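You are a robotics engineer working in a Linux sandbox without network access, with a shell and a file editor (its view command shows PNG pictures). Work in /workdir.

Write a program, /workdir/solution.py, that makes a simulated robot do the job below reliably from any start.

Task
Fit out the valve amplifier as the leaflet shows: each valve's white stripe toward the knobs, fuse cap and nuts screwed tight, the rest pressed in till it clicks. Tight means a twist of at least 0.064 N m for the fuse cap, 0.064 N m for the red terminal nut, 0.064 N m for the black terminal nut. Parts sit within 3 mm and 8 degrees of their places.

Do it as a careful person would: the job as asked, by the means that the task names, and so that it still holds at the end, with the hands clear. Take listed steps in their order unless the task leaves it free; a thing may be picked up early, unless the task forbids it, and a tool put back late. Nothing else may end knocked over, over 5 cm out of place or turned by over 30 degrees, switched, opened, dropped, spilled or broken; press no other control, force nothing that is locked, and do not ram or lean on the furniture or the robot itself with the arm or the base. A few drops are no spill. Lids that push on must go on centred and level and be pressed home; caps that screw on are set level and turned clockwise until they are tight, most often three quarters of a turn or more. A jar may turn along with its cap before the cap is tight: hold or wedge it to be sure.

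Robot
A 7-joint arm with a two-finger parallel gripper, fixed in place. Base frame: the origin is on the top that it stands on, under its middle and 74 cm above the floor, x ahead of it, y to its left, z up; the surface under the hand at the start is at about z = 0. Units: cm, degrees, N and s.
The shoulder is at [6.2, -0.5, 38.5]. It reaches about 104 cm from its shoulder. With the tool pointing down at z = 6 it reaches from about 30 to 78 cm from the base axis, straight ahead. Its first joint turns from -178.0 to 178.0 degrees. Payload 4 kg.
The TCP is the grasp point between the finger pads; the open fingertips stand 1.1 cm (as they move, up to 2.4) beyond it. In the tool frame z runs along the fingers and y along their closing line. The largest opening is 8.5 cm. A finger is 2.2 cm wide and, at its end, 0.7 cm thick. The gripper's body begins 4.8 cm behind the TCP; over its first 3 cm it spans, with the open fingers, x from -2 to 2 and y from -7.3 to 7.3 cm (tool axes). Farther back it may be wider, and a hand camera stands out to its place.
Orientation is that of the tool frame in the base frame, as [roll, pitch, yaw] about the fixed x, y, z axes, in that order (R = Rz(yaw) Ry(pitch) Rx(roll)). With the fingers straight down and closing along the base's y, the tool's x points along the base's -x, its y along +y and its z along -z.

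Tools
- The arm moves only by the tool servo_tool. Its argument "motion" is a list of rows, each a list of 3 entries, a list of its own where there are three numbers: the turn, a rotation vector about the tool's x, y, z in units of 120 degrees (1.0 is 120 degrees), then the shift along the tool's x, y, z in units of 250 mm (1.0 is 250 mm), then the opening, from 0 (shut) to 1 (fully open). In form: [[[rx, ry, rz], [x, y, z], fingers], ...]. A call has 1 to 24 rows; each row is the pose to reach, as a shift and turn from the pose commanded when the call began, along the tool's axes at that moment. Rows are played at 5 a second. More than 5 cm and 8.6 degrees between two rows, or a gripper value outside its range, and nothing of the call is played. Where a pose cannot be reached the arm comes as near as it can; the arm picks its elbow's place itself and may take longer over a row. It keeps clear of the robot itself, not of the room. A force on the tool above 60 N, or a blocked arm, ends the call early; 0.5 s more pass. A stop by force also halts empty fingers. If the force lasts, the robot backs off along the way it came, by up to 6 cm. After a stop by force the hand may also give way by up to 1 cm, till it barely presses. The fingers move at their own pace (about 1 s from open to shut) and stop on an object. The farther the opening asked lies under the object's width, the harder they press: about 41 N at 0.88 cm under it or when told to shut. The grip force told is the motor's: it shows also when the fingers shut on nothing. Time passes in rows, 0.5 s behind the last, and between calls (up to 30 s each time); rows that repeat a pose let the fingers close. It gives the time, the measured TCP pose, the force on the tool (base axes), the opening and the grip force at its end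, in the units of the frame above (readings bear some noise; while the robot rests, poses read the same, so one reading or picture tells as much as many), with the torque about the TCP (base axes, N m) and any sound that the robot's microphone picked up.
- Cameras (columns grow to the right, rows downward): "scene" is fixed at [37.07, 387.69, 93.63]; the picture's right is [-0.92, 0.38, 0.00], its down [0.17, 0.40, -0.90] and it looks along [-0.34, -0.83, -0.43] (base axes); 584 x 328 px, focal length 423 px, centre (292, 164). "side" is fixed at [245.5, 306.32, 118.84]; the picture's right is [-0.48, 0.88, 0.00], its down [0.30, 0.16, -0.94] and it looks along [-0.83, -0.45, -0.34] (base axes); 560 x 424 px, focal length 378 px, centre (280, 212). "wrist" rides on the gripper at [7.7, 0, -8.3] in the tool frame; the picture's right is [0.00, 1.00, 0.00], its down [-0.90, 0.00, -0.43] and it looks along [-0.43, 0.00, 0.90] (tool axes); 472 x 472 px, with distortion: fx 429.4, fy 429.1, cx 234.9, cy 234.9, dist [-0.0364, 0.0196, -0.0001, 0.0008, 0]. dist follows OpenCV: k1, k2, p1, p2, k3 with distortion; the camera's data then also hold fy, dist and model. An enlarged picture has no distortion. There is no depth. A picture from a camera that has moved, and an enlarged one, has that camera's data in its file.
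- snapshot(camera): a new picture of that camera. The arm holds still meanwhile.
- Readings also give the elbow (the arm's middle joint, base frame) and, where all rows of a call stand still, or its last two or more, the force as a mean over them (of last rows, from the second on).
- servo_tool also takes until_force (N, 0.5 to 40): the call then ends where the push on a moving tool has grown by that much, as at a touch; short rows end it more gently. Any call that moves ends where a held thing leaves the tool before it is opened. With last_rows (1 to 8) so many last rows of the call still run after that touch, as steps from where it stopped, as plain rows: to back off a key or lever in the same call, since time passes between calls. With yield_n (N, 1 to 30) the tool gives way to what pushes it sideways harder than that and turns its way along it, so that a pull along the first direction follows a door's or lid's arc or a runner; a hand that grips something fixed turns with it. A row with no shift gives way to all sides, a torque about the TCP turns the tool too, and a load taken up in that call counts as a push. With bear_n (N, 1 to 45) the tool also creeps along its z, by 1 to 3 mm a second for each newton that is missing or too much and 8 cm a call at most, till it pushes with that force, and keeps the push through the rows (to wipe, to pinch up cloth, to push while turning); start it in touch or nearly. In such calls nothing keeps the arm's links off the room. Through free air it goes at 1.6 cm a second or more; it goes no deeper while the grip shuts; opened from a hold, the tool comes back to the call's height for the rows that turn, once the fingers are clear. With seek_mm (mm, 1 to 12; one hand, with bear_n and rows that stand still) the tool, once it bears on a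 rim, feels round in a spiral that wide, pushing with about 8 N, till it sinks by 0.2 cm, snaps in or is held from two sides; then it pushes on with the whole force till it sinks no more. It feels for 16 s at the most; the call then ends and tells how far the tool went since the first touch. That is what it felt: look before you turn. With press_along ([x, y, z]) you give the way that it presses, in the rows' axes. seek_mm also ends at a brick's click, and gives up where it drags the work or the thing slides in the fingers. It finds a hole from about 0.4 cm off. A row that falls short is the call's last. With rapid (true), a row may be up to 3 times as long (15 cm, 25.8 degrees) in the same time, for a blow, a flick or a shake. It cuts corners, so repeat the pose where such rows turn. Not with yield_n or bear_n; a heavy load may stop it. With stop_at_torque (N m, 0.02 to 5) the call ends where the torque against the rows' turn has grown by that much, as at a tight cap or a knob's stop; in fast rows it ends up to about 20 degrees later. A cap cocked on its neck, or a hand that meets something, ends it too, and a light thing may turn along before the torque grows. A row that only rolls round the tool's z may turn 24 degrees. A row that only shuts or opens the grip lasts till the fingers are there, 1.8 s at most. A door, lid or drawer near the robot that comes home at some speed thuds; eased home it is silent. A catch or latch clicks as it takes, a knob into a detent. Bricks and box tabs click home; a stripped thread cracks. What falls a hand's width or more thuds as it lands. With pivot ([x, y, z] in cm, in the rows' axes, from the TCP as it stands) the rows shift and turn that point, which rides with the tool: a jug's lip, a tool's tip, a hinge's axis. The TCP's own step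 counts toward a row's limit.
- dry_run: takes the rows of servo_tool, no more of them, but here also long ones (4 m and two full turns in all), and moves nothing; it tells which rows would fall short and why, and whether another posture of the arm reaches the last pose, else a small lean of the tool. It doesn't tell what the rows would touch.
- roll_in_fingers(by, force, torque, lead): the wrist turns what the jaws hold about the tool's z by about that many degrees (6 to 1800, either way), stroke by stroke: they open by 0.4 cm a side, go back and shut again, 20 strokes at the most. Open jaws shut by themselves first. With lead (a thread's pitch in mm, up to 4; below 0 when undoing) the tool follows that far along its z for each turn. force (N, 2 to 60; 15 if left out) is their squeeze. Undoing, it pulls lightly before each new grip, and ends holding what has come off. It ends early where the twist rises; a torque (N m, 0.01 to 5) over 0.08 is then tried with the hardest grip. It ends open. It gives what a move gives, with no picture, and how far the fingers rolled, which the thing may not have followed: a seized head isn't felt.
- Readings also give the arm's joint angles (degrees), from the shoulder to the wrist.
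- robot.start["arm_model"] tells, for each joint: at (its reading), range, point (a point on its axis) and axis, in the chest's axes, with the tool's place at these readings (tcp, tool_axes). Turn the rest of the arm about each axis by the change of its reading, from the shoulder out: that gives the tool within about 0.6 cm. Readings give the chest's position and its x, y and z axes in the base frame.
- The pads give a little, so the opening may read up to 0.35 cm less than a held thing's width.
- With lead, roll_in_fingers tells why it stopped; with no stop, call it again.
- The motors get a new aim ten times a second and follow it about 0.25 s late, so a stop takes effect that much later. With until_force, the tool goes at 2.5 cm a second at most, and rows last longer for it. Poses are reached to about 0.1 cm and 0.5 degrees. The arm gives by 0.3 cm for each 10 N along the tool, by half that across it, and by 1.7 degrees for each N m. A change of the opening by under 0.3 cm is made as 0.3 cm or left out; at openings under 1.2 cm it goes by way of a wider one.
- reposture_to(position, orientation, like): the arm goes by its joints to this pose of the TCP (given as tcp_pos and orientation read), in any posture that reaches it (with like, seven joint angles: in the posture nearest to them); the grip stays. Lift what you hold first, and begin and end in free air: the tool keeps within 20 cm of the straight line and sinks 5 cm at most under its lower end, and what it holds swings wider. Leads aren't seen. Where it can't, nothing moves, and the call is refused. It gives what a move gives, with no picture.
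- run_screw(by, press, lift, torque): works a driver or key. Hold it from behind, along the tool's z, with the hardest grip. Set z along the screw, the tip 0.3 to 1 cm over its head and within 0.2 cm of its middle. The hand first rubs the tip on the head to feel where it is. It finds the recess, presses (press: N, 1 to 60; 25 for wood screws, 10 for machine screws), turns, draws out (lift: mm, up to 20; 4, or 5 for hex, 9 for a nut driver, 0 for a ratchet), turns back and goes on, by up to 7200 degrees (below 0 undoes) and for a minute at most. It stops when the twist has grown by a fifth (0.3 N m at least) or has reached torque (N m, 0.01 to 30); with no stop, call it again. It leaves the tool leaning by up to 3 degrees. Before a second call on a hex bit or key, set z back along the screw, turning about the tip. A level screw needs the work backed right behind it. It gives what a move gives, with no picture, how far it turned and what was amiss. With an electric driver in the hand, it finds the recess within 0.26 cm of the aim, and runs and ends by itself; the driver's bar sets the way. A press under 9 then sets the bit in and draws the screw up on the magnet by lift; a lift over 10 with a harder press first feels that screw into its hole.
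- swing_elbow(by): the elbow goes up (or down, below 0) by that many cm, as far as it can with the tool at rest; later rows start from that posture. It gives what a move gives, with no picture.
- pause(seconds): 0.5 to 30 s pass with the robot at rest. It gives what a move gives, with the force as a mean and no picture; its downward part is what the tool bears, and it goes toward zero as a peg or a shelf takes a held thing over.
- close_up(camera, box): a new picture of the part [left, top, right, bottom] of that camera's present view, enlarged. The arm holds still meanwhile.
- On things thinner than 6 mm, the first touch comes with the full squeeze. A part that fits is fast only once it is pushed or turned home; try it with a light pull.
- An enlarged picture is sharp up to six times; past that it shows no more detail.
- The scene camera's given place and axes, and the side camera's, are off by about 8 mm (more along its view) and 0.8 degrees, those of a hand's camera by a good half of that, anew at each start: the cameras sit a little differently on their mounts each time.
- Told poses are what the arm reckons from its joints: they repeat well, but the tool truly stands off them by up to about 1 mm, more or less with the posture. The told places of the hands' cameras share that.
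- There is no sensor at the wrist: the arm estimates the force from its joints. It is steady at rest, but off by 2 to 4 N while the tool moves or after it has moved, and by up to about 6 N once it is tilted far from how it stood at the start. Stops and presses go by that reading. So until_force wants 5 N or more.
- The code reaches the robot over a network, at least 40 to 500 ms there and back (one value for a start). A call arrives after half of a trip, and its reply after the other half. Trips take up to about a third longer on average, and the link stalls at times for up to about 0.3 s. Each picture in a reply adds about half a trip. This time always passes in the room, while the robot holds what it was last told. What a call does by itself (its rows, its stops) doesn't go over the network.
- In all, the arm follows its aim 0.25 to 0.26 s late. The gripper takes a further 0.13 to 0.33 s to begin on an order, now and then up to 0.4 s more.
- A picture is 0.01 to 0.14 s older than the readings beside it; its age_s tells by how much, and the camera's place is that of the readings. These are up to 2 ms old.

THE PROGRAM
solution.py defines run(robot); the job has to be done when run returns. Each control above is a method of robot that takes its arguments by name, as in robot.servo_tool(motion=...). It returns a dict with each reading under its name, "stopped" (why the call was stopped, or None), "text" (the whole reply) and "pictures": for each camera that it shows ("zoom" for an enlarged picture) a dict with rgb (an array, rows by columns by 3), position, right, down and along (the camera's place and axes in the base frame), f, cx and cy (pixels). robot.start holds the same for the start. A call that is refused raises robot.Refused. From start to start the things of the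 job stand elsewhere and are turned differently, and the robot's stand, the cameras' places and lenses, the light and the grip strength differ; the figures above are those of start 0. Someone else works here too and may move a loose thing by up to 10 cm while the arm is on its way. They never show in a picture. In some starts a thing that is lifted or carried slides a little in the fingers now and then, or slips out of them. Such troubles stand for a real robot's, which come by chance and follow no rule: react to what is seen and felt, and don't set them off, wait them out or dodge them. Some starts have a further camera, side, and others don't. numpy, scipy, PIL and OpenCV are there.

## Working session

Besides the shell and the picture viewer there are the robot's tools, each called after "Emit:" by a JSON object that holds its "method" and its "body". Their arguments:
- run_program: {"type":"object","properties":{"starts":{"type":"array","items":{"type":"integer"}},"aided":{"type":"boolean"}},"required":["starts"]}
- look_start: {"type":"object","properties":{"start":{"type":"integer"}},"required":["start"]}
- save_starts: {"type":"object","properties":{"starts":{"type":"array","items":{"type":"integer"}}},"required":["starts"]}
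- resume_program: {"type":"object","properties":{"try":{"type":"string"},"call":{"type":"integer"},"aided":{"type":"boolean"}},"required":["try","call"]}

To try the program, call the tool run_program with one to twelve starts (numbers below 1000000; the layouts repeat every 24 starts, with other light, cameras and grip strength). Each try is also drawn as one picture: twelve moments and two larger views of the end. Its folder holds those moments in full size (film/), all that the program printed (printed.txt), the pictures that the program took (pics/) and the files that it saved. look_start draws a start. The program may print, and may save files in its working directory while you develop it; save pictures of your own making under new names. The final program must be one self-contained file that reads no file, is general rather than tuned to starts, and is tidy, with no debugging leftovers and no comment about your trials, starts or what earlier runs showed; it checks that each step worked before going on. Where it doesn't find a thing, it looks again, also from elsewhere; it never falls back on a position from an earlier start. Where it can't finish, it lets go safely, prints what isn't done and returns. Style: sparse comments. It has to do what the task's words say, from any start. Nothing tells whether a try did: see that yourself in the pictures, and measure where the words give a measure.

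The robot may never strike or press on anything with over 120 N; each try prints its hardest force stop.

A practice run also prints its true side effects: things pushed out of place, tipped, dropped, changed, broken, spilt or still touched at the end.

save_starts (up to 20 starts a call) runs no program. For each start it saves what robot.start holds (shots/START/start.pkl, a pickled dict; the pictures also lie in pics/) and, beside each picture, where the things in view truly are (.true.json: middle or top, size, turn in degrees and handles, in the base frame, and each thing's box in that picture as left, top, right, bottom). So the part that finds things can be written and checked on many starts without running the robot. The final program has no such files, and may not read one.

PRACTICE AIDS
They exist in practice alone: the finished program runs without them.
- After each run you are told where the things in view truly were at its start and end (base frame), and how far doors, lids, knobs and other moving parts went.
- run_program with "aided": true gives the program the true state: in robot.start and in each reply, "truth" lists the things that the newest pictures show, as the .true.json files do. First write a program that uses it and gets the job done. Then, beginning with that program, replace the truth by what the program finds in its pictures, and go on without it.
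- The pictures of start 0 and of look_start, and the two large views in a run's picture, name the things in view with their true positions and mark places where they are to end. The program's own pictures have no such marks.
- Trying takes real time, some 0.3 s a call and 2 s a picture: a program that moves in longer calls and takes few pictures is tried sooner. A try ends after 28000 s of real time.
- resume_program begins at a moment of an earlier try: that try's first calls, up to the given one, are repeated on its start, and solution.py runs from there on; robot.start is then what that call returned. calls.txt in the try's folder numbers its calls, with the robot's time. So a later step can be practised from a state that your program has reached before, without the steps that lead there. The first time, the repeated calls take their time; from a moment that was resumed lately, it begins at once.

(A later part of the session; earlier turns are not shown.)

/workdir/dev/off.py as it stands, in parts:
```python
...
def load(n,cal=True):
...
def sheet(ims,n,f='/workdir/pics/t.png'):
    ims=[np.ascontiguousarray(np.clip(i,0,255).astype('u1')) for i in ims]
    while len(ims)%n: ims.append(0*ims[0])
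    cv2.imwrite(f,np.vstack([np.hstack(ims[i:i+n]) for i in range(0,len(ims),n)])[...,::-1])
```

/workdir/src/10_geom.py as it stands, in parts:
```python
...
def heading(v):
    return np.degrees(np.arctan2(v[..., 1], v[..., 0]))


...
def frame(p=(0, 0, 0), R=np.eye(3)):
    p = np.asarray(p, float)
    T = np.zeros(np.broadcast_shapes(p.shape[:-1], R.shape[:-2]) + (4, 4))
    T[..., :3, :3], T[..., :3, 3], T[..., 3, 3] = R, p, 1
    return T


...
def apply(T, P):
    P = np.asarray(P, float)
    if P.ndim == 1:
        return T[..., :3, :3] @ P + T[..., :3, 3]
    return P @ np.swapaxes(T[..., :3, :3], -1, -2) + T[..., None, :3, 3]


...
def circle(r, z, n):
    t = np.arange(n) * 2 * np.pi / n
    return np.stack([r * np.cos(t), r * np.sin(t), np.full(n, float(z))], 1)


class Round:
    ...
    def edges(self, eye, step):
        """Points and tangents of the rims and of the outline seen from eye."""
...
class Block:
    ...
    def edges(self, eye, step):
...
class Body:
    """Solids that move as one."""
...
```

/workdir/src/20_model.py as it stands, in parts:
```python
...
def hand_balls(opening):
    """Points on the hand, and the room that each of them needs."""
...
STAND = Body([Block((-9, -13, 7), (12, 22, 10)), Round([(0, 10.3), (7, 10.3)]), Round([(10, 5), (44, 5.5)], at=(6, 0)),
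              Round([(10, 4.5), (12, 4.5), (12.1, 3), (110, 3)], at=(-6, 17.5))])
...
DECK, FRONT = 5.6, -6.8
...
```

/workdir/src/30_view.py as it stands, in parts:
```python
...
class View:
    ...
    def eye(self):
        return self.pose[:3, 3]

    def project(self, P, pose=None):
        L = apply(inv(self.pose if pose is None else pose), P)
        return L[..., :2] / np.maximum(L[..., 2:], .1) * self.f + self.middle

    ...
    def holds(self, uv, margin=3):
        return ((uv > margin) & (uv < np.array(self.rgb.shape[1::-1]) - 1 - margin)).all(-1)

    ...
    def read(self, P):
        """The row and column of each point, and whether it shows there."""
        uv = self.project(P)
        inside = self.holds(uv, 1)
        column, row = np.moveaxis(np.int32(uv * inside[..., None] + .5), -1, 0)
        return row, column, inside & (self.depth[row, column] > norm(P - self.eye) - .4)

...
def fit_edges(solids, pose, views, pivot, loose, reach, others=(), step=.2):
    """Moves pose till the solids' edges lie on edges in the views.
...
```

```bash
cd /workdir && cat src/50_world.py src/60_find.py dev/tdet.py dev/off.py dev/collect.py dev/build.sh
```

```text
# ---------------------------------------------------------------- the bench

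CELL = .4


class Clutter:
    """Low things on the bench that are no parts, as a map of cells."""
    HEIGHT = 1.7

    def __init__(self, cells):
        self.cells, self.taken = cells, np.zeros(cells.shape[:2], bool)
        self.origin, self.axes = cells[0, 0], np.array([cells[1, 0], cells[0, 1]]) - cells[0, 0]
        self.mark(self.taken, self.taken)

    def mark(self, where, taken):
        self.taken = cv2.morphologyEx(np.uint8(np.where(where, taken, self.taken)), cv2.MORPH_OPEN, np.ones((2, 2))) > 0
        self.gap = np.minimum(distance_transform_edt(~self.taken) - distance_transform_edt(self.taken), 40) * CELL - CELL / 2

    def distance(self, P):
        at = (P - self.origin) @ self.axes.T / CELL ** 2
        aside = map_coordinates(self.gap, np.moveaxis(at, -1, 0), order=1, mode="nearest")
        above = P[..., 2] - self.HEIGHT
        return np.minimum(np.maximum(aside, above), 0) + np.hypot(np.maximum(aside, 0), np.maximum(above, 0))


class World:
    """What is known to stand on the bench. Till the amplifier is found, all of it counts as tall."""

    def __init__(self):
        self.amp = self.leaflet = self.holder = self.clutter = self.wood = self.cells = self.open_bench = None
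        self.walls, self.parts = Body([Block((14, -100, 0), (100, 100, 24))]), []

    def furnish(self, amp):
        self.amp, self.leaflet = Body(CHASSIS, amp), Body(LEAFLET, amp @ frame((0, 27.35, 0)))
        self.fence(42, 37)

    def fence(self, right, back):
        """The walls, and the end of the bench where other work lies."""
        amp = self.amp.pose
        self.walls = Body([Block((right, -150, 0), (right + 20, 150, 200)), Block((-150, back, 0), (150, back + 20, 200)),
                           Block((-150, -50, 0), (-62, back, 28))], amp)
        self.cells = apply(amp, lattice(np.arange(-60, 50, CELL), np.arange(-40, 45, CELL))) * [1, 1, 0]
        self.open_bench = (self.fixed(self.cells + .3 * EZ) > .3) & (STAND.distance(self.cells + 8.5 * EZ) > -1)
        self.clutter = Clutter(self.cells)

    def bodies(self, loose=True):
        fixed = [b for b in (STAND, self.walls, self.amp, self.leaflet, self.holder) if b]
        return fixed + [p for p in self.parts if loose or p.seat]

    def distance(self, P, reach, skip=None):
        d = np.minimum(P[..., 2], reach)
        low, high = P.reshape(-1, 3).min(0), P.reshape(-1, 3).max(0)
        for body in self.bodies():
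            middle = apply(body.pose, body.centre)
            if body is not skip and norm(np.clip(middle, low, high) - middle) < body.size + reach:
                d = np.minimum(d, body.distance(P, reach))
        return d

    def fixed(self, P):
        return np.min([b.distance(P) for b in self.bodies(loose=False) if b is not self.holder], 0)

    def room(self, P, margins, skip=None):
        return (self.distance(P, np.max(margins) + 2, skip) - margins).min(-1)

    def at(self, x, y, z=0.):
        return apply(self.amp.pose, (x, y, z))


def slanted(slant, headings):
    """Unit vectors that lean from straight up toward the headings."""
    return np.atleast_2d(rot(EZ, headings) @ rot(EY, slant) @ EZ)


def from_above(slant=15):
    ways = np.vstack([EZ, slanted(slant, np.arange(0, 360, 60)), slanted(2 * slant, np.arange(0, 360, 45))])
    return ways, angle(ways, EZ) / 12


def spot_amplifier(view):
    """The likeliest poses of the amplifier, by the pattern of light and dark on its top."""
    P = lattice(np.arange(-19, 19.1, .5), np.arange(-12, 12.1, .5), DECK - .1)
    pattern = np.full(P.shape[:2], .4, np.float32)
    for solid, shade in zip(CHASSIS, [.65] + [.3] * 2 + [.85] * 5 + [.45] * 2 + [.15]):
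        pattern[solid.distance(P + .15 * EZ * (solid is not CHASSIS[0])) < 0] = shade
    pattern = cv2.GaussianBlur(pattern, (0, 0), 1)
    P = lattice(np.arange(-50, 50, .5), np.arange(-50, 50, .5), 6.5)
    blue, middle, found = cv2.GaussianBlur(view.rgb[..., 2], (0, 0), 2), view.onto(view.middle, 0), []
    for yaw in range(0, 360, 3):
        T = frame(middle, rot(EZ, yaw))
        uv = view.project(apply(T, P))
        flat = np.where(view.holds(uv), view.sample(blue, uv), np.median(blue))
        match = cv2.matchTemplate(flat + np.float32(np.indices(flat.shape).sum(0) % 2 * 6), pattern, cv2.TM_CCOEFF_NORMED)
        _, best, _, (x, y) = cv2.minMaxLoc(match)
        found.append((best, T @ frame(P[y + 24, x + 38] * [1, 1, 0])))
    return [T for _, T in sorted(found, key=lambda f: -f[0])[:4]]


def socket_marks(view, amp, reach):
    """The middles of the free sockets, in the amplifier's frame and as their holes show in the picture."""
    marks = []
    for holes in HOLES.reshape(-1, 4, 3):
        P = apply(amp, holes)
        uv, px = view.project(P), view.scale(P[0])
        if view.holds(uv, (reach + .5) * px).all() and not hidden(P, view.eye, [view.hand()]).any():
            grey = np.log(view.rgb.mean(-1) + 10)
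            dark = cv2.GaussianBlur(grey, (0, 0), .4 * px) - cv2.GaussianBlur(grey, (0, 0), .13 * px)
            shift = np.zeros(2)
            for span in (reach * px, .1 * px):
                shifts = shift + lattice(*[np.linspace(-span, span, 31)] * 2)[..., :2].reshape(-1, 2)
                depth = view.sample(dark, uv + shifts[:, None])
                best = (depth.mean(1) + depth.min(1)).argmax() if span > .1 * px else depth.mean(1).argmax()
                shift = shifts[best]
            if depth[best].min() > .08:
                marks.append((holes.mean(0), view.project(P.mean(0)) + shift))
    return marks


def find_amplifier(drive):
    for x, y in ((33, 3), (45, 22), (40, -15), (55, 0), (22, 32)):
        drive.aim(np.array([x, y, 6.]), 55, *from_above())
        view = drive.picture()
        for pose in spot_amplifier(view):
            pose, share = fit_edges(CHASSIS, pose, [view], pose, [2, 2, .01, .01, .01, 4], 1.2, step=.4)
            if share > .4 and len(socket_marks(view, pose, .4)) >= 2:
                return pose
    raise Trouble("the amplifier isn't in sight")


def fit_mount(amp, mount, views, reach):
    """How the camera sits on its mount, and the amplifier's pose, that agree best with the sockets in the views."""
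    shots = [(view, *map(np.array, zip(*marks))) for view in views if (marks := socket_marks(view, amp, reach))]

    def posed(x):
        return amp @ twist([*x[6:9], 0, 0, x[9]])

    def misses(x):
        out = [x[:6] / [.4, .4, .7, .5, .5, .5], x[6:10] / 2, [posed(x)[2, 3] / .04], x[10:] / .04]
        for (view, P, uv), sag in zip(shots, x[10:].reshape(-1, 3)):
            W = apply(posed(x), P) + sag
            out.append((view.project(W, view.told @ twist(x[:6])) - uv).ravel() / view.scale(W[0]) / .015)
        return np.hstack(out)

    x = least_squares(misses, np.r_[mount, np.zeros(4 + 3 * len(shots))], loss="soft_l1", f_scale=2).x
    return posed(x), x[:6], len(shots)


def calibrate(drive, views):
    amp = drive.world.amp
    for x, distance, slant, way in ((0, 30, 0, 0), (-3, 28, 30, 200), (0, 22, 20, 70), (6, 20, 8, 180),
                                    (-3, 18, 5, 0), (-5, 21, 25, 250), (-7, 19, 25, 180)):
        amp.pose, drive.mount[:], _ = fit_mount(amp.pose, drive.mount, views, 1.5 if len(views) < 4 else .6)
        ways = slanted(slant, way + heading(amp.pose[:3, 0]) + np.array([0, 30, -30, 60, -60]))
        with suppress(Trouble):
            drive.aim(drive.world.at(x, -.4, 7), distance, ways, np.arange(5) * .2, rolled=True)
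            views.append(drive.picture())
    for reach in (.6, .3):
        amp.pose, drive.mount[:], used = fit_mount(amp.pose, drive.mount, views, reach)
    if used < 4:
        raise Trouble("the sockets aren't in sight")


def survey(drive):
    """Pictures of the whole bench."""
    views = []
    for x, y, z in ((4, 12, 42), (28, 22, 40), (32, 4, 36), (31, -17, 36), (12, -9, 36), (-8, -18, 38), (-27, -23, 40),
                    (-46, -16, 40), (-27, -2, 38), (-49, 4, 38), (-45, 23, 40), (-26, 23, 40), (-12, 13, 32)):
        try:
            drive.aim(drive.world.at(x, y), z, *from_above())
            views.append(drive.picture())
        except Trouble:
            pass
    return views
# ---------------------------------------------------------------- finding the parts

def wood_shade(views, world):
    P = apply(world.amp.pose, lattice(np.arange(-50, 40.), np.arange(-30, 34.)).reshape(-1, 3))
    seen = []
    for view in views:
        view.shut_out(world.bodies())
        row, column, shows = view.read(P)
        seen.append(view.shades[row[shows], column[shows]])
    return np.median(np.vstack(seen), 0)


def rating(views, P):
    """The evidence for each colour at the points, as a mean over the views that show them, and how many do."""
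    total, count = np.zeros(P.shape[:-1] + (len(COLOURS),)), np.zeros(P.shape[:-1])
    for view in views:
        row, column, shows = view.read(P)
        total[shows] += view.evidence[row[shows], column[shows]]
        count += shows
    return total / np.maximum(count, 1)[..., None], count


def likeness(skin, poses, views):
    """How well the colours of a skin show at each of the poses, from -1 to 1."""
    total, weight = np.zeros(len(poses)), np.full(len(poses), skin.weights.sum() / 30)
    middles = apply(poses, skin.middle)
    for view in views:
        near = view.holds(view.project(middles), -2 * view.scale(middles)[:, None])
        if near.any():
            W = apply(poses[near], skin.points)
            N, back = skin.normals @ np.swapaxes(poses[near, :3, :3], 1, 2), unit(view.eye - W)
            facing = (N * back).sum(-1)
            row, column, shows = view.read(W)
            w = skin.weights * np.maximum(facing - .3, 0) * shows
            if skin.shiny:
                w *= np.where(2 * facing * N[..., 2] < back[..., 2], .15, 1)
            total[near] += (w * view.evidence[row, column, skin.paint]).sum(1)
            weight[near] += w.sum(1)
    return total / weight


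def climb(skin, pose, views, step, swing):
    """Shifts and turns pose on the bench till the skin shows best; swing is degrees for each cm of step."""
    moves = np.array([twist([x, y, 0, 0, 0, 0]) for x in (0, -1, 1) for y in (0, -1, 1)])
    while step > .1:
        pivot = frame(apply(pose, skin.middle))
        spins = turn(EZ, step * swing * np.array([0, -1, 1] if swing else [0]))
        tries = (pivot @ frame(step * moves[:, None, :3, 3]) @ spins @ inv(pivot) @ pose).reshape(-1, 4, 4)
        scores = likeness(skin, tries, views)
        best = scores.argmax()
        if scores[best] < scores[0] + .003:
            step /= 2
        pose = tries[best]
    return pose, scores[best]


def candidates(kind, tilt, cells, views, world):
    """Likely poses of a part that stands (tilt 0) or lies (90) on one of the cells."""
    rest = kind.rest(tilt)
    colours = [kind.solids[0].colour] if tilt == 90 else kind.colours
    key = apply(rest, kind.solids[0].centre if tilt == 90 else EZ * kind.height * .85)
    cells = cells[::2, ::2] if kind.radius > 1.4 else cells
    cells = cells[rating(views, cells + EZ * key[2])[0][..., [COLOURS.index(c) for c in colours]].max(-1) > .1]
    spins = np.arange(0, 360, 20) if tilt == 90 else np.arange(0, 1 if kind.round else 90, 15)
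    poses = (frame(cells)[:, None] @ turn(EZ, spins) @ rest).reshape(-1, 4, 4)
    if len(poses):
        poses = poses[world.fixed(apply(poses, np.outer([.2, .5, .8], EZ * kind.height))).min(1) > .3 * kind.radius]
    scores = np.hstack([likeness(kind.skin, some, views) for some in np.array_split(poses, len(poses) // 1500 + 1)])
    found = []
    while len(found) < 6 and len(poses) and scores.max() > -.1:
        pose = poses[scores.argmax()]
        found.append(Part(kind, *climb(kind.skin, pose, views, .5, 12 * (len(spins) > 1))))
        scores[norm(apply(poses, kind.solids[0].centre) - apply(pose, kind.solids[0].centre)) < 1.6 * kind.radius] = -1
    return [p for p in found if world.fixed(apply(p.pose, kind.hull)).min() > -.8]


def explain(views, body):
    for view in views:
        for s in body.solids:
            view.evidence[view.silhouette(apply(body.pose, s.hull(.8)), .12 * view.scale(body.pose[:3, 3]))] = -.01


def detect(views, cells, kinds, world):
    """The parts on the cells. The one that explains the most goes first and hides its pixels from the rest."""
    parts = []
    for tall in (True, False):
        found = [part for kind in kinds if (kind.height > 4) == tall
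                 for tilt in ((0, 90) if kind.round and tall else (0,)) for part in candidates(kind, tilt, cells, views, world)]
        while found := [p for p in found if p.score > .3]:
            best = max(found, key=lambda p: p.score * p.kind.skin.area ** .25)
            parts.append(best)
            explain(views, best)
            found = [p for p in found if p is not best and best.distance(apply(p.pose, p.kind.hull)).min() > -.5]
            for p in found:
                if norm(p.middle - best.middle) < 20:
                    p.score = likeness(p.kind.skin, p.pose[None], views)[0]
    return parts


def find_fixtures(world, views):
    """Places the walls, the leaflet and the valve holder, which stand round the amplifier."""
    amp = world.amp.pose
    ends = []
    for strip in (lattice(np.arange(-15, 30.), np.arange(30, 70, .5))[..., [1, 0, 2]],
                  lattice(np.arange(-50, -25.), np.arange(25, 65, .5))):
        rates, count = rating(views, apply(amp, strip))
        wooden = np.where(count > 0, rates[..., -1], -.2).mean(1)
        ends.append(strip[np.cumsum(wooden).argmax(), 0])
    world.fence(ends[0][0], ends[1][1])
    pose = world.leaflet.pose
    tries = [fit_edges(LEAFLET[:1], pose @ frame((x, y, 0)), views, pose, [1.5, 1.5, .01, .01, .01, 3], .8, step=.7)
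             for x in (0, -2, 2) for y in (0, -1.5)]
    world.leaflet.pose = max(tries, key=lambda t: t[1])[0]


def find_holder(world, views):
    skin = Skin(HOLDER, 1.2)
    cells = world.cells[::3, ::3]
    cells = cells[rating(views, cells + 1.6 * EZ)[0][..., COLOURS.index("plank")] > 0]
    poses = (frame(cells, world.amp.pose[:3, :3])[:, None] @ turn(EZ, np.arange(-45, 46, 15))).reshape(-1, 4, 4)
    if len(poses):
        pose, _ = climb(skin, poses[likeness(skin, poses, views).argmax()], views, 1, 5)
        pose, share = fit_edges(HOLDER, pose, views, pose, [.6, .6, .01, .01, .01, 3], .5, world.parts, .5)
        world.holder = Body(HOLDER, pose) if share > .25 else world.holder


def rescan(world, views, middle, radius):
    """Brings the loose parts and the clutter round middle up to date."""
    for view in views:
        view.shut_out(world.bodies(loose=False))
        view.weigh(world.wood)
    seen = (rating(views, world.cells + EZ)[1] > 0) & (norm(world.cells - middle * [1, 1, 0]) < radius)
    cells = np.where((seen & world.open_bench)[..., None], world.cells, -1000)
    found = detect(views, cells, [k for k in KINDS if k is not FUSE], world)
    kept = [p for p in world.parts if p.seat or p.kind is FUSE or norm((p.middle - middle)[:2]) > radius - 3
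            or rating(views, p.middle[None] + [[0, 0, p.kind.radius]])[1][0] == 0]
    kept = [p for p in kept if p.seat or all(f.distance(p.middle[None])[0] > .3 for f in found)]
    world.parts = kept + found
    for part in kept:
        explain(views, part)
    world.clutter.mark(seen & world.open_bench, rating(views, world.cells + .8 * EZ)[0][..., -1] < -.3)
exec(open('/workdir/dev/off.py').read())
K={k.name:k for k in KINDS}
def setup(n):
    d=load(n); w=World(); w.furnish(d['amp']); V=d['views'][8:]; A=d['views'][:3]+V
    w.wood=wood_shade(A,w)
    for v in A: v.shut_out([STAND,w.amp]); v.weigh(w.wood)
    find_fixtures(w,A); rescan(w,A,np.zeros(3),200)
    for v in A: v.weigh(w.wood)
    find_holder(w,A)
    return d,w
if __name__=='__main__':
  for n in map(int,sys.argv[1:]):
    t0=time.time(); d,w=setup(n); pickle.dump((w,),open(f'/tmp/w{n}.pkl','wb'))
    parts=list(w.parts); o=[]; lo=[]; fx=[]
    for t in d['truth']:
        if t['name'] in K and t['name']!='fuse':
            c=[p for p in parts if p.kind.name==t['name'] and norm(p.middle-t['centre'])<1.2 and abs(p.tilt-t['tilt'])<15]
            if c: parts.remove(c[0]); lo.append((round(float(c[0].score),2),t['name'][:9]))
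            else: o.append(('MISS',t['name'],t['centre'],t['tilt']))
        for nm,b in(('leaflet',w.leaflet),('valve holder',w.holder)):
            if t['name']==nm: fx+=[(b.pose[:2,3]-t['centre'][:2]).round(1),round(heading(b.pose[:3,0])-t['yaw'])] if b else [None]
    print(n,round(time.time()-t0),[round(float(s.centre[i]-10),1) for i,s in enumerate(w.walls.solids[:2])],*fx,sorted(lo)[:1],o,[(p.kind.name,p.middle.round().tolist(),round(p.tilt),round(float(p.score),2)) for p in parts],flush=True)
import glob,pickle,sys,time,os
for f in sorted(glob.glob('/workdir/src/*.py')): exec(compile(open(f).read(),f,'exec'))
np.set_printoptions(precision=2,suppress=True,linewidth=170)
RUN={int(d.split('start')[1]):d for d in glob.glob('/workdir/runs/018_*')+glob.glob('/workdir/runs/019_*')+glob.glob('/workdir/runs/020_*')}
def load(n,cal=True):
    d=pickle.load(open(RUN[n]+'/data.pkl','rb')); m=np.zeros(6)
    if cal: d['amp'],m=pickle.load(open('/workdir/dev/cal.pkl','rb'))[n]
    d['mount']=m; d['views']=[View(p,T,w,m) for p,T,w,q in d['shots']]
    T=[]
    for t in d['truth']:
        if not any(u['name']==t['name'] and norm(np.subtract(u['centre'],t['centre']))<1 for u in T): T.append(t)
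    d['truth']=T
    return d
def sheet(ims,n,f='/workdir/pics/t.png'):
    ims=[np.ascontiguousarray(np.clip(i,0,255).astype('u1')) for i in ims]
    while len(ims)%n: ims.append(0*ims[0])
    cv2.imwrite(f,np.vstack([np.hstack(ims[i:i+n]) for i in range(0,len(ims),n)])[...,::-1])
def run(robot):
    import pickle
    world=World(); drive=Driver(robot,world); shots=[]; T={}
    cu=robot.close_up
    class R:
        Refused=robot.Refused; start=robot.start
        def __getattr__(s,n): return getattr(robot,n)
        def close_up(s,**k):
            r=cu(**k); shots.append((r['pictures']['zoom'],drive.tool,drive.opening,drive.q))
            for t in r.get('truth') or []: T[(t['name'],tuple(t['centre']))]=t
            return r
    drive.robot=R()
    try:
        drive.line(raised(drive.tool,max(0,40-drive.tool[2,3])))
        amp=find_amplifier(drive); n0=len(shots)
        world.amp=Body(CHASSIS,amp); world.leaflet=Body(LEAFLET,amp@frame((0,27.35,0)))
        world.walls=Body([Block((43,-150,0),(60,150,200)),Block((-150,38,0),(150,60,200))],amp)
        world.clutter=[Body([Block((-70,-45,0),(45,40,10))],amp)]
        calibrate(drive); n1=len(shots); survey(drive)
        print(n0,n1,len(shots),world.amp.pose[:3,3].round(2),heading(world.amp.pose[:3,0]).round(2),drive.mount.round(2))
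    finally:
        pickle.dump(dict(shots=shots,truth=list(T.values()),mount=drive.mount,amp=world.amp and world.amp.pose,start={k:v for k,v in robot.start.items()}),open('data.pkl','wb'))
#!/bin/bash
# usage: dev/build.sh [extra files]
cd /workdir; cat src/*.py "$@" > /tmp/all.py
python3 - "$@" <<'P'
import glob,sys
parts=[open(f).read().strip('\n') for f in sorted(glob.glob('/workdir/src/*.py'))+sys.argv[1:]]
open('/workdir/solution.py','w').write('\n\n\n'.join(parts)+'\n')
P
python3 -m py_compile solution.py; rm -rf __pycache__
```

View /workdir/start0/pics/000_scene.png

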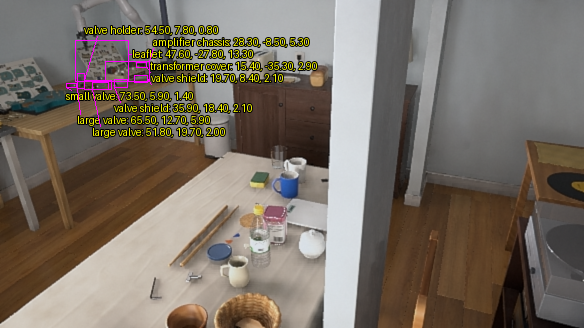

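View /workdir/start0/pics/000_wrist.png

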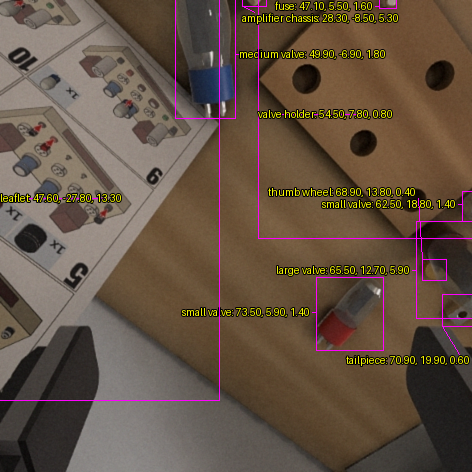

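```bash
cd /workdir && export OMP_NUM_THREADS=1 OPENBLAS_NUM_THREADS=1 && cat > /tmp/a.py <<'E'
exec(open('/workdir/dev/off.py').read())
d=load(0)
for t in d['truth']: print({k:v for k,v in t.items() if k not in('box',)})
sheet([cv2.resize(v.rgb,(400,400)) for v in [d['views'][0]]+d['views'][8:19]],4)
E
python3 /tmp/a.py | cut -c1-260
```

```text
{'name': 'fuse', 'centre': [47.1, 5.5, 1.6], 'size': [0.6, 0.6, 3.2], 'yaw': -135.0, 'tilt': 0, 'foot_top_z': [0.0, 3.2]}
{'name': 'transformer cover', 'centre': [15.4, -35.3, 2.9], 'size': [5.6, 6.0, 5.8], 'yaw': -49.0, 'tilt': 0, 'foot_top_z': [0.0, 5.8]}
{'name': 'capacitor', 'centre': [6.2, -17.4, 1.8], 'size': [3.5, 3.5, 6.2], 'yaw': -60.0, 'tilt': 90, 'foot_top_z': [0.0, 3.5]}
{'name': 'capacitor', 'centre': [13.9, -25.9, 1.8], 'size': [3.5, 3.5, 6.2], 'yaw': -114.0, 'tilt': 90, 'foot_top_z': [0.0, 3.5]}
{'name': 'lamp lens', 'centre': [30.8, 28.9, 0.8], 'size': [1.8, 1.8, 1.5], 'yaw': 19.0, 'tilt': 0, 'foot_top_z': [0.0, 1.5]}
{'name': 'small knob', 'centre': [27.4, -29.0, 0.9], 'size': [2.4, 2.4, 1.8], 'yaw': 25.0, 'tilt': 0, 'foot_top_z': [0.0, 1.8]}
{'name': 'small valve', 'centre': [62.5, 18.8, 1.4], 'size': [2.9, 2.9, 8.4], 'yaw': -2.0, 'tilt': 90, 'foot_top_z': [-0.6, 3.5]}
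{'name': 'small valve', 'centre': [73.5, 5.9, 1.4], 'size': [2.9, 2.9, 8.4], 'yaw': -126.0, 'tilt': 91, 'foot_top_z': [-0.4, 3.2]}
{'name': 'valve shield', 'centre': [19.7, 8.4, 2.1], 'size': [4.1, 4.1, 9.8], 'yaw': 17.0, 'tilt': 90, 'foot_top_z': [0.0, 4.1]}
{'name': 'valve shield', 'centre': [35.9, 18.4, 2.1], 'size': [4.1, 4.1, 9.8], 'yaw': 38.0, 'tilt': 90, 'foot_top_z': [0.0, 4.1]}
{'name': 'medium valve', 'centre': [49.9, -6.9, 1.8], 'size': [3.8, 3.6, 10.0], 'yaw': -84.0, 'tilt': 88, 'foot_top_z': [-0.3, 3.8]}
{'name': 'large valve', 'centre': [65.5, 12.7, 5.9], 'size': [4.5, 4.3, 11.7], 'yaw': 139.0, 'tilt': 0, 'foot_top_z': [0.0, 11.7]}
{'name': 'large valve', 'centre': [51.8, 19.7, 2.0], 'size': [4.5, 4.3, 11.7], 'yaw': -84.0, 'tilt': 86, 'foot_top_z': [-0.5, 4.6]}
{'name': 'amplifier chassis', 'centre': [28.3, -8.5, 5.3], 'size': [34.0, 20.0, 10.6], 'yaw': -135.0, 'tilt': 0, 'foot_top_z': [0.0, 10.6]}
{'name': 'leaflet', 'centre': [47.6, -27.8, 13.3], 'size': [42.0, 19.3, 26.5], 'yaw': -135.0, 'tilt': 0, 'foot_top_z': [0.0, 26.5]}
{'name': 'valve holder', 'centre': [54.5, 7.8, 0.8], 'size': [18.6, 12.2, 1.6], 'yaw': -135.0, 'tilt': 0, 'foot_top_z': [0.0, 1.6]}
{'name': 'thumb wheel', 'centre': [68.9, 13.8, 0.4], 'size': [2.2, 2.2, 0.8], 'yaw': -135.0, 'tilt': 0, 'foot_top_z': [0.0, 0.8]}
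{'name': 'tailpiece', 'centre': [70.9, 19.9, 0.6], 'size': [1.8, 10.4, 1.2], 'yaw': -135.0, 'tilt': 0, 'foot_top_z': [0.0, 1.2]}
{'name': 'transformer cover', 'centre': [25.6, -44.2, 2.9], 'size': [5.6, 6.0, 5.8], 'yaw': -113.0, 'tilt': 0, 'foot_top_z': [0.0, 5.8]}
{'name': 'black terminal nut', 'centre': [18.5, -53.9, 0.9], 'size': [1.9, 1.9, 1.7], 'yaw': -139.0, 'tilt': 0, 'foot_top_z': [0.0, 1.7]}
{'name': 'large knob', 'centre': [7.6, -40.3, 0.9], 'size': [3.4, 3.4, 1.8], 'yaw': 163.0, 'tilt': 0, 'foot_top_z': [0.0, 1.8]}
{'name': 'fuse cap', 'centre': [2.8, -24.9, 1.2], 'size': [2.2, 2.2, 2.3], 'yaw': -178.0, 'tilt': 0, 'foot_top_z': [0.0, 2.3]}
{'name': 'red terminal nut', 'centre': [-6.8, -25.0, 0.9], 'size': [1.9, 1.9, 1.7], 'yaw': 166.0, 'tilt': 0, 'foot_top_z': [0.0, 1.7]}
{'name': 'black knob', 'centre': [57.6, 37.1, 0.8], 'size': [2.5, 2.5, 1.6], 'yaw': -135.0, 'tilt': 0, 'foot_top_z': [0.0, 1.6]}
{'name': 'orange knob', 'centre': [55.4, 27.1, 0.8], 'size': [2.5, 2.5, 1.6], 'yaw': -135.0, 'tilt': 0, 'foot_top_z': [0.0, 1.6]}
{'name': 'black knob', 'centre': [59.5, 31.2, 0.8], 'size': [2.5, 2.5, 1.6], 'yaw': -135.0, 'tilt': 0, 'foot_top_z': [0.0, 1.6]}
{'name': 'orange knob', 'centre': [63.6, 35.3, 0.8], 'size': [2.5, 2.5, 1.6], 'yaw': -135.0, 'tilt': 0, 'foot_top_z': [0.0, 1.6]}
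{'name': 'switch tip', 'centre': [59.7, 22.9, 0.9], 'size': [1.2, 1.2, 1.8], 'yaw': -135.0, 'tilt': 0, 'foot_top_z': [0.0, 1.8]}
{'name': 'cap nut', 'centre': [63.8, 27.0, 0.8], 'size': [2.2, 2.2, 1.6], 'yaw': -135.0, 'tilt': 0, 'foot_top_z': [0.0, 1.6]}
{'name': 'thumb wheel', 'centre': [64.7, 18.0, 0.4], 'size': [2.2, 2.2, 0.8], 'yaw': -135.0, 'tilt': 0, 'foot_top_z': [0.0, 0.8]}
{'name': 'cap nut', 'centre': [67.9, 31.1, 0.8], 'size': [2.2, 2.2, 1.6], 'yaw': -135.0, 'tilt': 0, 'foot_top_z': [0.0, 1.6]}
{'name': 'guitar bridge', 'centre': [74.8, 23.9, 0.7], 'size': [1.4, 9.0, 1.3], 'yaw': -135.0, 'tilt': 0, 'foot_top_z': [0.0, 1.3]}
```

View /workdir/pics/t.png

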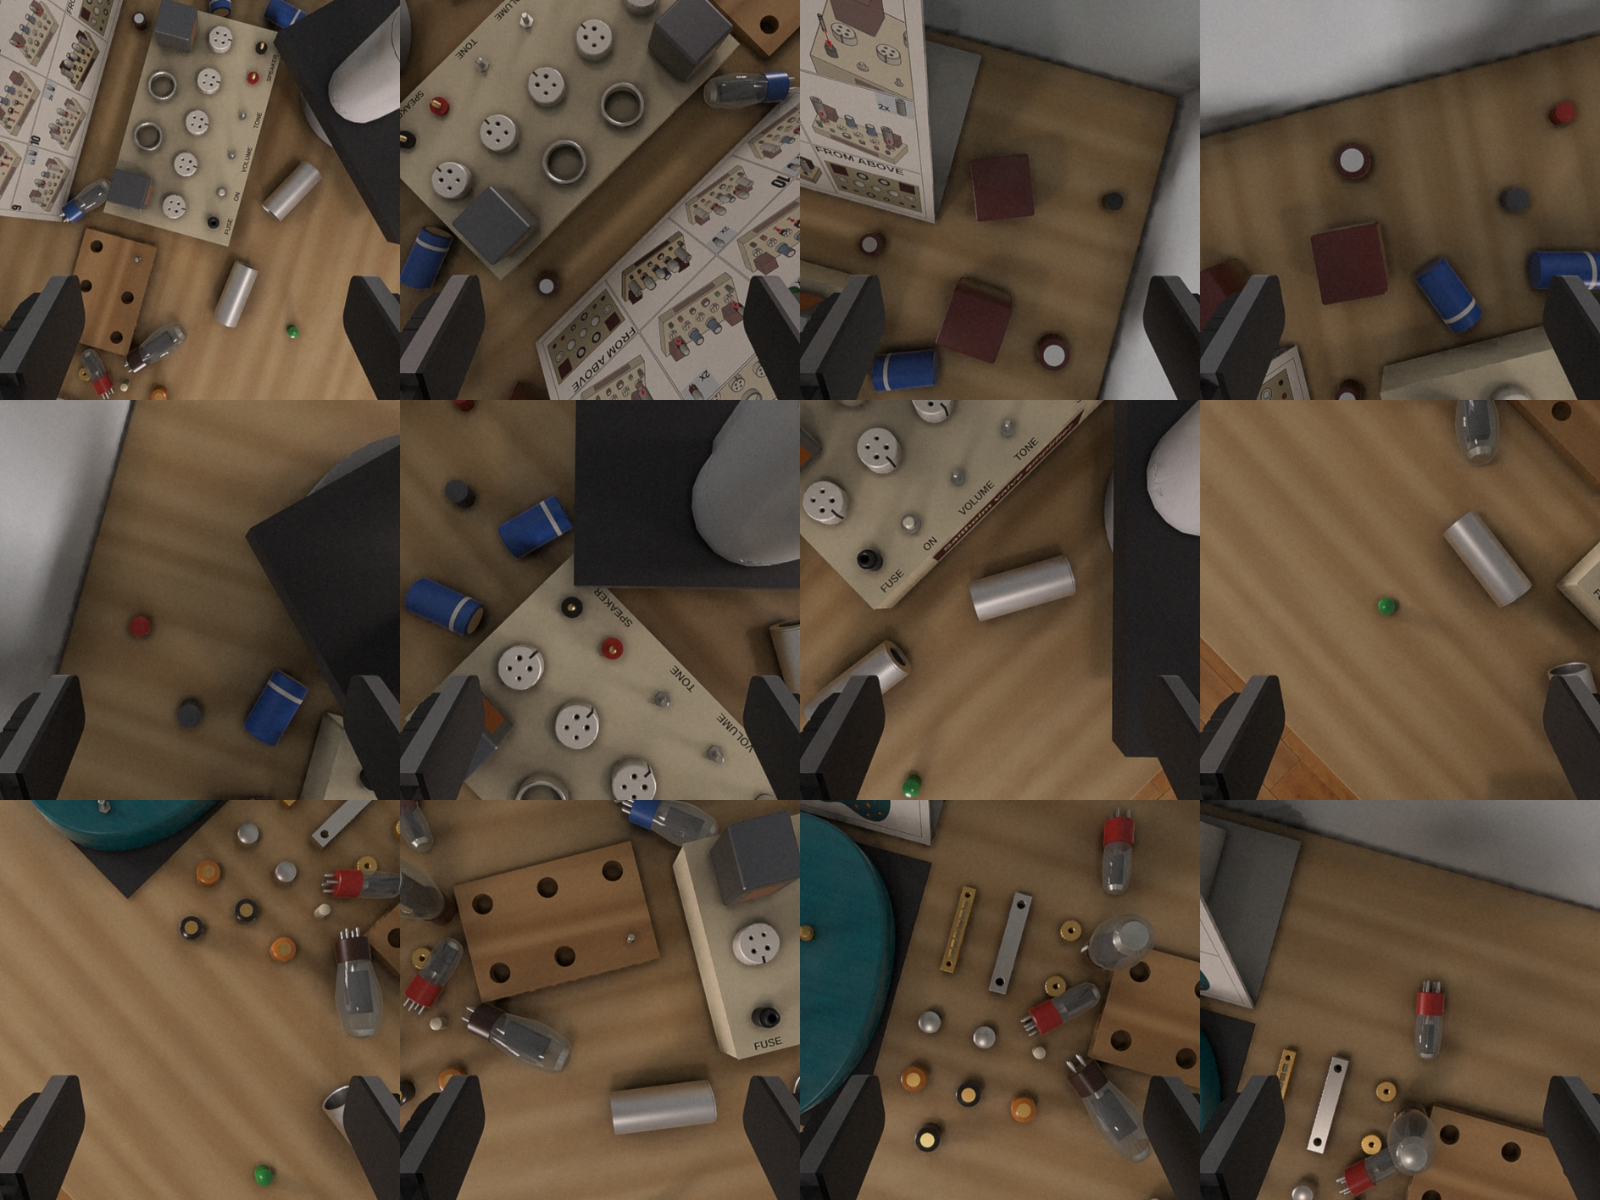

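```bash
cd /workdir && export OMP_NUM_THREADS=1 OPENBLAS_NUM_THREADS=1 && ls /tmp/w*.pkl | wc -l && cat > /tmp/a.py <<'E'
exec(open('/workdir/dev/off.py').read())
cal=pickle.load(open('dev/cal.pkl','rb'))
for n in sorted(cal):
    A=cal[n][0]; print(n,A[:2,3].round(1),round(heading(A[:3,0])),[ (apply(A,(u,FRONT,0))[:2].round(1).tolist()) for u in(-14,9,13.8)])
tp=pickle.load(open('dev/truepose.pkl','rb')); print(type(tp), tp[0][:2] if isinstance(tp[0],list) else tp[0])
print(len(hand_balls(4.)[0]))
E
python3 /tmp/a.py | cut -c1-260; cat dev/ex.py
```

```text
20
0 [28.3 -8.4] -135 [[33.4, 6.3], [17.1, -10.0], [13.7, -13.4]]
1 [31. 19.] -90 [[24.2, 33.0], [24.2, 10.0], [24.2, 5.2]]
2 [ 31.9 -12. ] -135 [[37.0, 2.7], [20.8, -13.6], [17.4, -17.0]]
3 [28.3 -8.5] -135 [[33.4, 6.2], [17.1, -10.0], [13.7, -13.4]]
4 [31. 14.] -90 [[24.2, 28.0], [24.1, 5.0], [24.1, 0.2]]
5 [31. 14.] -90 [[24.2, 28.0], [24.2, 5.0], [24.1, 0.2]]
6 [ 31.7 -12. ] -135 [[36.9, 2.6], [20.5, -13.5], [17.1, -16.9]]
7 [ 31.8 -12. ] -135 [[36.9, 2.7], [20.6, -13.5], [17.2, -16.9]]
8 [31. 14.] -90 [[24.2, 28.0], [24.2, 5.0], [24.2, 0.2]]
9 [ 31.8 -12. ] -135 [[36.9, 2.7], [20.7, -13.5], [17.3, -16.9]]
10 [26.1 19.1] -90 [[19.2, 33.0], [19.3, 10.0], [19.3, 5.2]]
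11 [31.  19.1] -90 [[24.1, 33.1], [24.2, 10.1], [24.2, 5.3]]
12 [ 31.8 -12. ] -135 [[36.9, 2.7], [20.6, -13.6], [17.2, -16.9]]
13 [30.9 19. ] -90 [[24.1, 33.0], [24.1, 10.0], [24.1, 5.2]]
14 [28.3 -8.5] -135 [[33.3, 6.2], [17.1, -10.1], [13.7, -13.5]]
15 [ 31.9 -12. ] -135 [[37.0, 2.7], [20.7, -13.5], [17.3, -16.9]]
16 [ 24.7 -12. ] -135 [[29.8, 2.7], [13.5, -13.5], [10.1, -16.9]]
17 [ 31.8 -12. ] -135 [[36.9, 2.7], [20.7, -13.6], [17.3, -17.0]]
18 [31.1 14. ] -90 [[24.2, 28.0], [24.3, 5.0], [24.3, 0.2]]
19 [35.4 -8.5] -135 [[40.4, 6.2], [24.2, -10.0], [20.8, -13.4]]
<class 'dict'> [('fuse', array([[-0.71,  0.71,  0.  , 47.1 ],
       [-0.71, -0.71,  0.  ,  5.5 ],
       [ 0.  ,  0.  ,  1.  ,  0.  ],
       [ 0.  ,  0.  ,  0.  ,  1.  ]])), ('transformer cover', array([[  0.66,   0.75,   0.  ,  15.4 ],
       [ -0.75,   0.66,   0.  , -35.3 ],
       [  0.  ,   0.  ,   1.  ,   0.  ],
       [  0.  ,   0.  ,   0.  ,   1.  ]]))]
785
np.set_printoptions(precision=2,suppress=True,linewidth=150)
class X:
    def __init__(s,robot):
        s.robot=robot; s.k=Kin(robot.start if 'arm_model' in robot.start else pickle.load(open('/workdir/shots/0/start.pkl','rb'))); s.r=robot.start; s.g=1.; s.cmd=pose(s.r); s.out=[]; s.ok=None
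    def go(s,p,R,zmin=None):
        k=s.k;q0=np.array(s.r['joint angles']); Q=k.ik(np.array(p,float),R)
        if len(Q)==0: return False
        cost=np.abs(Q-q0)@[1,1,1,1,.3,.5,.3]+5*(k.fk(Q)[2][:,3,2].max()-k.fk(Q)[2][:,3,2])+3*np.maximum(0,np.abs(Q[:,[0,2,4,6]]).max(1)-130)
        for q in Q[np.argsort(cost)]:
            t,_,P,_=k.fk(q0+(q-q0)*np.linspace(0,1,20)[:,None])
            if t[:,2].min()<min(t[0,2],t[-1,2])-2: continue
            if s.ok and not s.ok(np.vstack([t,P[:,3],P[:,5]])): continue
            try: s.r=s.robot.reposture_to(position=list(p),orientation=list(Rot.from_matrix(R).as_euler('xyz',degrees=True)),like=list(q))
            except s.robot.Refused as e: continue
            s.cmd=(np.array(p,float),R); return True
        return False
    def move(s,p,R=None,g=None,step=4.5,hold=0,**kw):
        if g is not None: s.g=g/8.5
        p0,R0=s.cmd; R=R0 if R is None else R; p=np.array(p,float)
        d=R0.T@(p-p0); w=Rot.from_matrix(R0.T@R).as_rotvec(degrees=True)
        n=max(1,int(np.ceil(max(np.linalg.norm(d)/step,np.linalg.norm(w)/8))))
        rows=[[list(w*min(k,n)/n/120),list(d*min(k,n)/n/25),s.g] for k in range(1,n+1+hold)]
        s.r=s.robot.servo_tool(motion=rows,**kw)
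        s.cmd=pose(s.r) if s.r['stopped'] or 'bear_n' in kw or 'yield_n' in kw else (p,R)
        return s.r
    def by(s,d,**kw): return s.move(s.cmd[0]+d,**kw)
    def grip(s,w): return s.move(s.cmd[0],g=w)
    def snap(s,tag=''):
        r=s.robot.snapshot(camera='wrist'); s.pic=r['pictures']['wrist']
        s.out.append(dict(tag=tag,pic=s.pic,truth=r.get('truth'),pose=pose(s.r),q=s.r['joint angles'])); return r.get('truth')
    def zoom(s,P,size,tag=''):
        p,R=pose(s.r); d=R.T@(np.array(P)-p)-[7.7,0,-8.3]; z=d@[-.43,0,.9028]
        u=235+429*d[1]/z; v=235+429*(d@[-.9028,0,-.43])/z; h=min(235,max(39.4,size/2*429/z))
        u=np.clip(u,h,472-h); v=np.clip(v,h,472-h)
        r=s.robot.close_up(camera='wrist',box=[u-h,v-h,u+h,v+h])
        s.out.append(dict(tag=tag,pic=r['pictures']['zoom'],truth=r.get('truth'),pose=pose(s.r),q=s.r['joint angles'])); return r.get('truth')
    def view(s,P,dist,heading,off):
        # camera looks at P, travelling along heading, off = degrees from straight down
        R=down(heading+180,25.5-off); p=np.array(P)-dist*R@[-.43,0,.9028]-R@[7.7,0,-8.3]
        return s.go(p,R)
    def say(s,tag):
        r=s.r; extra=[l for l in r['text'].split('\n') if not l.split(':')[0] in('time_s','tcp_pos','orientation','contact_force','ft_torque','opening','grip_force','joint angles','elbow','chest position','chest axes') and not l.startswith('joints allow')]
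        print(tag,r['tcp_pos'],'F',r['contact_force'],'Tz',r['ft_torque'][2],'w',r['opening'],*[e.split(';')[0][:75] for e in extra if not e.startswith('mean')])
    def save(s): pickle.dump(s.out,open('out.pkl','wb'))
    def exact(s,p,R=None):
        R=s.cmd[1] if R is None else R; p=np.array(p,float); s.move(p,R)
        p1,R1=pose(s.r); s.move(p+(p-p1),R@R1.T@R)
    def tr(s,name,near):
        T=[t for t in s.zoom(near,9,name) if t['name']==name]
        if T: t=min(T,key=lambda t:np.linalg.norm(np.array(t['centre'])-near)); print('  truth',name,t['centre'],t['yaw'],t['tilt']); return t
```

```bash
cd /workdir && export OMP_NUM_THREADS=1 OPENBLAS_NUM_THREADS=1
cat > /tmp/a.py <<'E'
exec(open('/workdir/dev/off.py').read())
ims=[]
for n in (0,3,16,14,4,10,7,19):
    d=load(n); B=STAND.solids[:1]
    T,s=fit_edges(B,np.eye(4),d['views'],frame((12,-13,10)),[1,1,1,.01,.01,1],.6,[Body(STAND.solids[2:])],.4)
    print(n,apply(T,(12,-13,10)),heading(T[:3,0]).round(2),s)
    if n in(16,3):
      for v in d['views']:
        uv=v.project(np.array([12,-13,10.]))
        if v.holds(uv,50) and len(ims)<8:
            im=cv2.resize(v.rgb,None,fx=4,fy=4)*1.6
            for p in v.project(B[0].edges(v.eye,.3)[0]): cv2.circle(im,tuple(np.int32(p*4+1.5)),1,(255,255,0),-1)
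            x,y=np.int32(uv*4); ims.append(im[y-190:y+190,x-190:x+190])
sheet(ims,4)
E
python3 /tmp/a.py | cut -c1-260
```

```text
0 [ 12.1  -12.99   9.75] -0.01 0.6514360313315927
3 [ 12.13 -12.98   9.8 ] -0.05 0.7695590327169275
16 [ 12.07 -12.93   9.81] 0.06 0.6582150101419878
14 [ 12.05 -13.01   9.74] 0.11 0.6463414634146342
4 [ 12.01 -13.43   9.83] -0.02 0.6819875776397516
10 [ 12.19 -13.42   9.73] 0.07 0.6811414392059554
7 [ 12.03 -12.95   9.81] -0.08 0.7569230769230769
19 [ 12.11 -13.03  10.01] -0.01 0.7876984126984127
```

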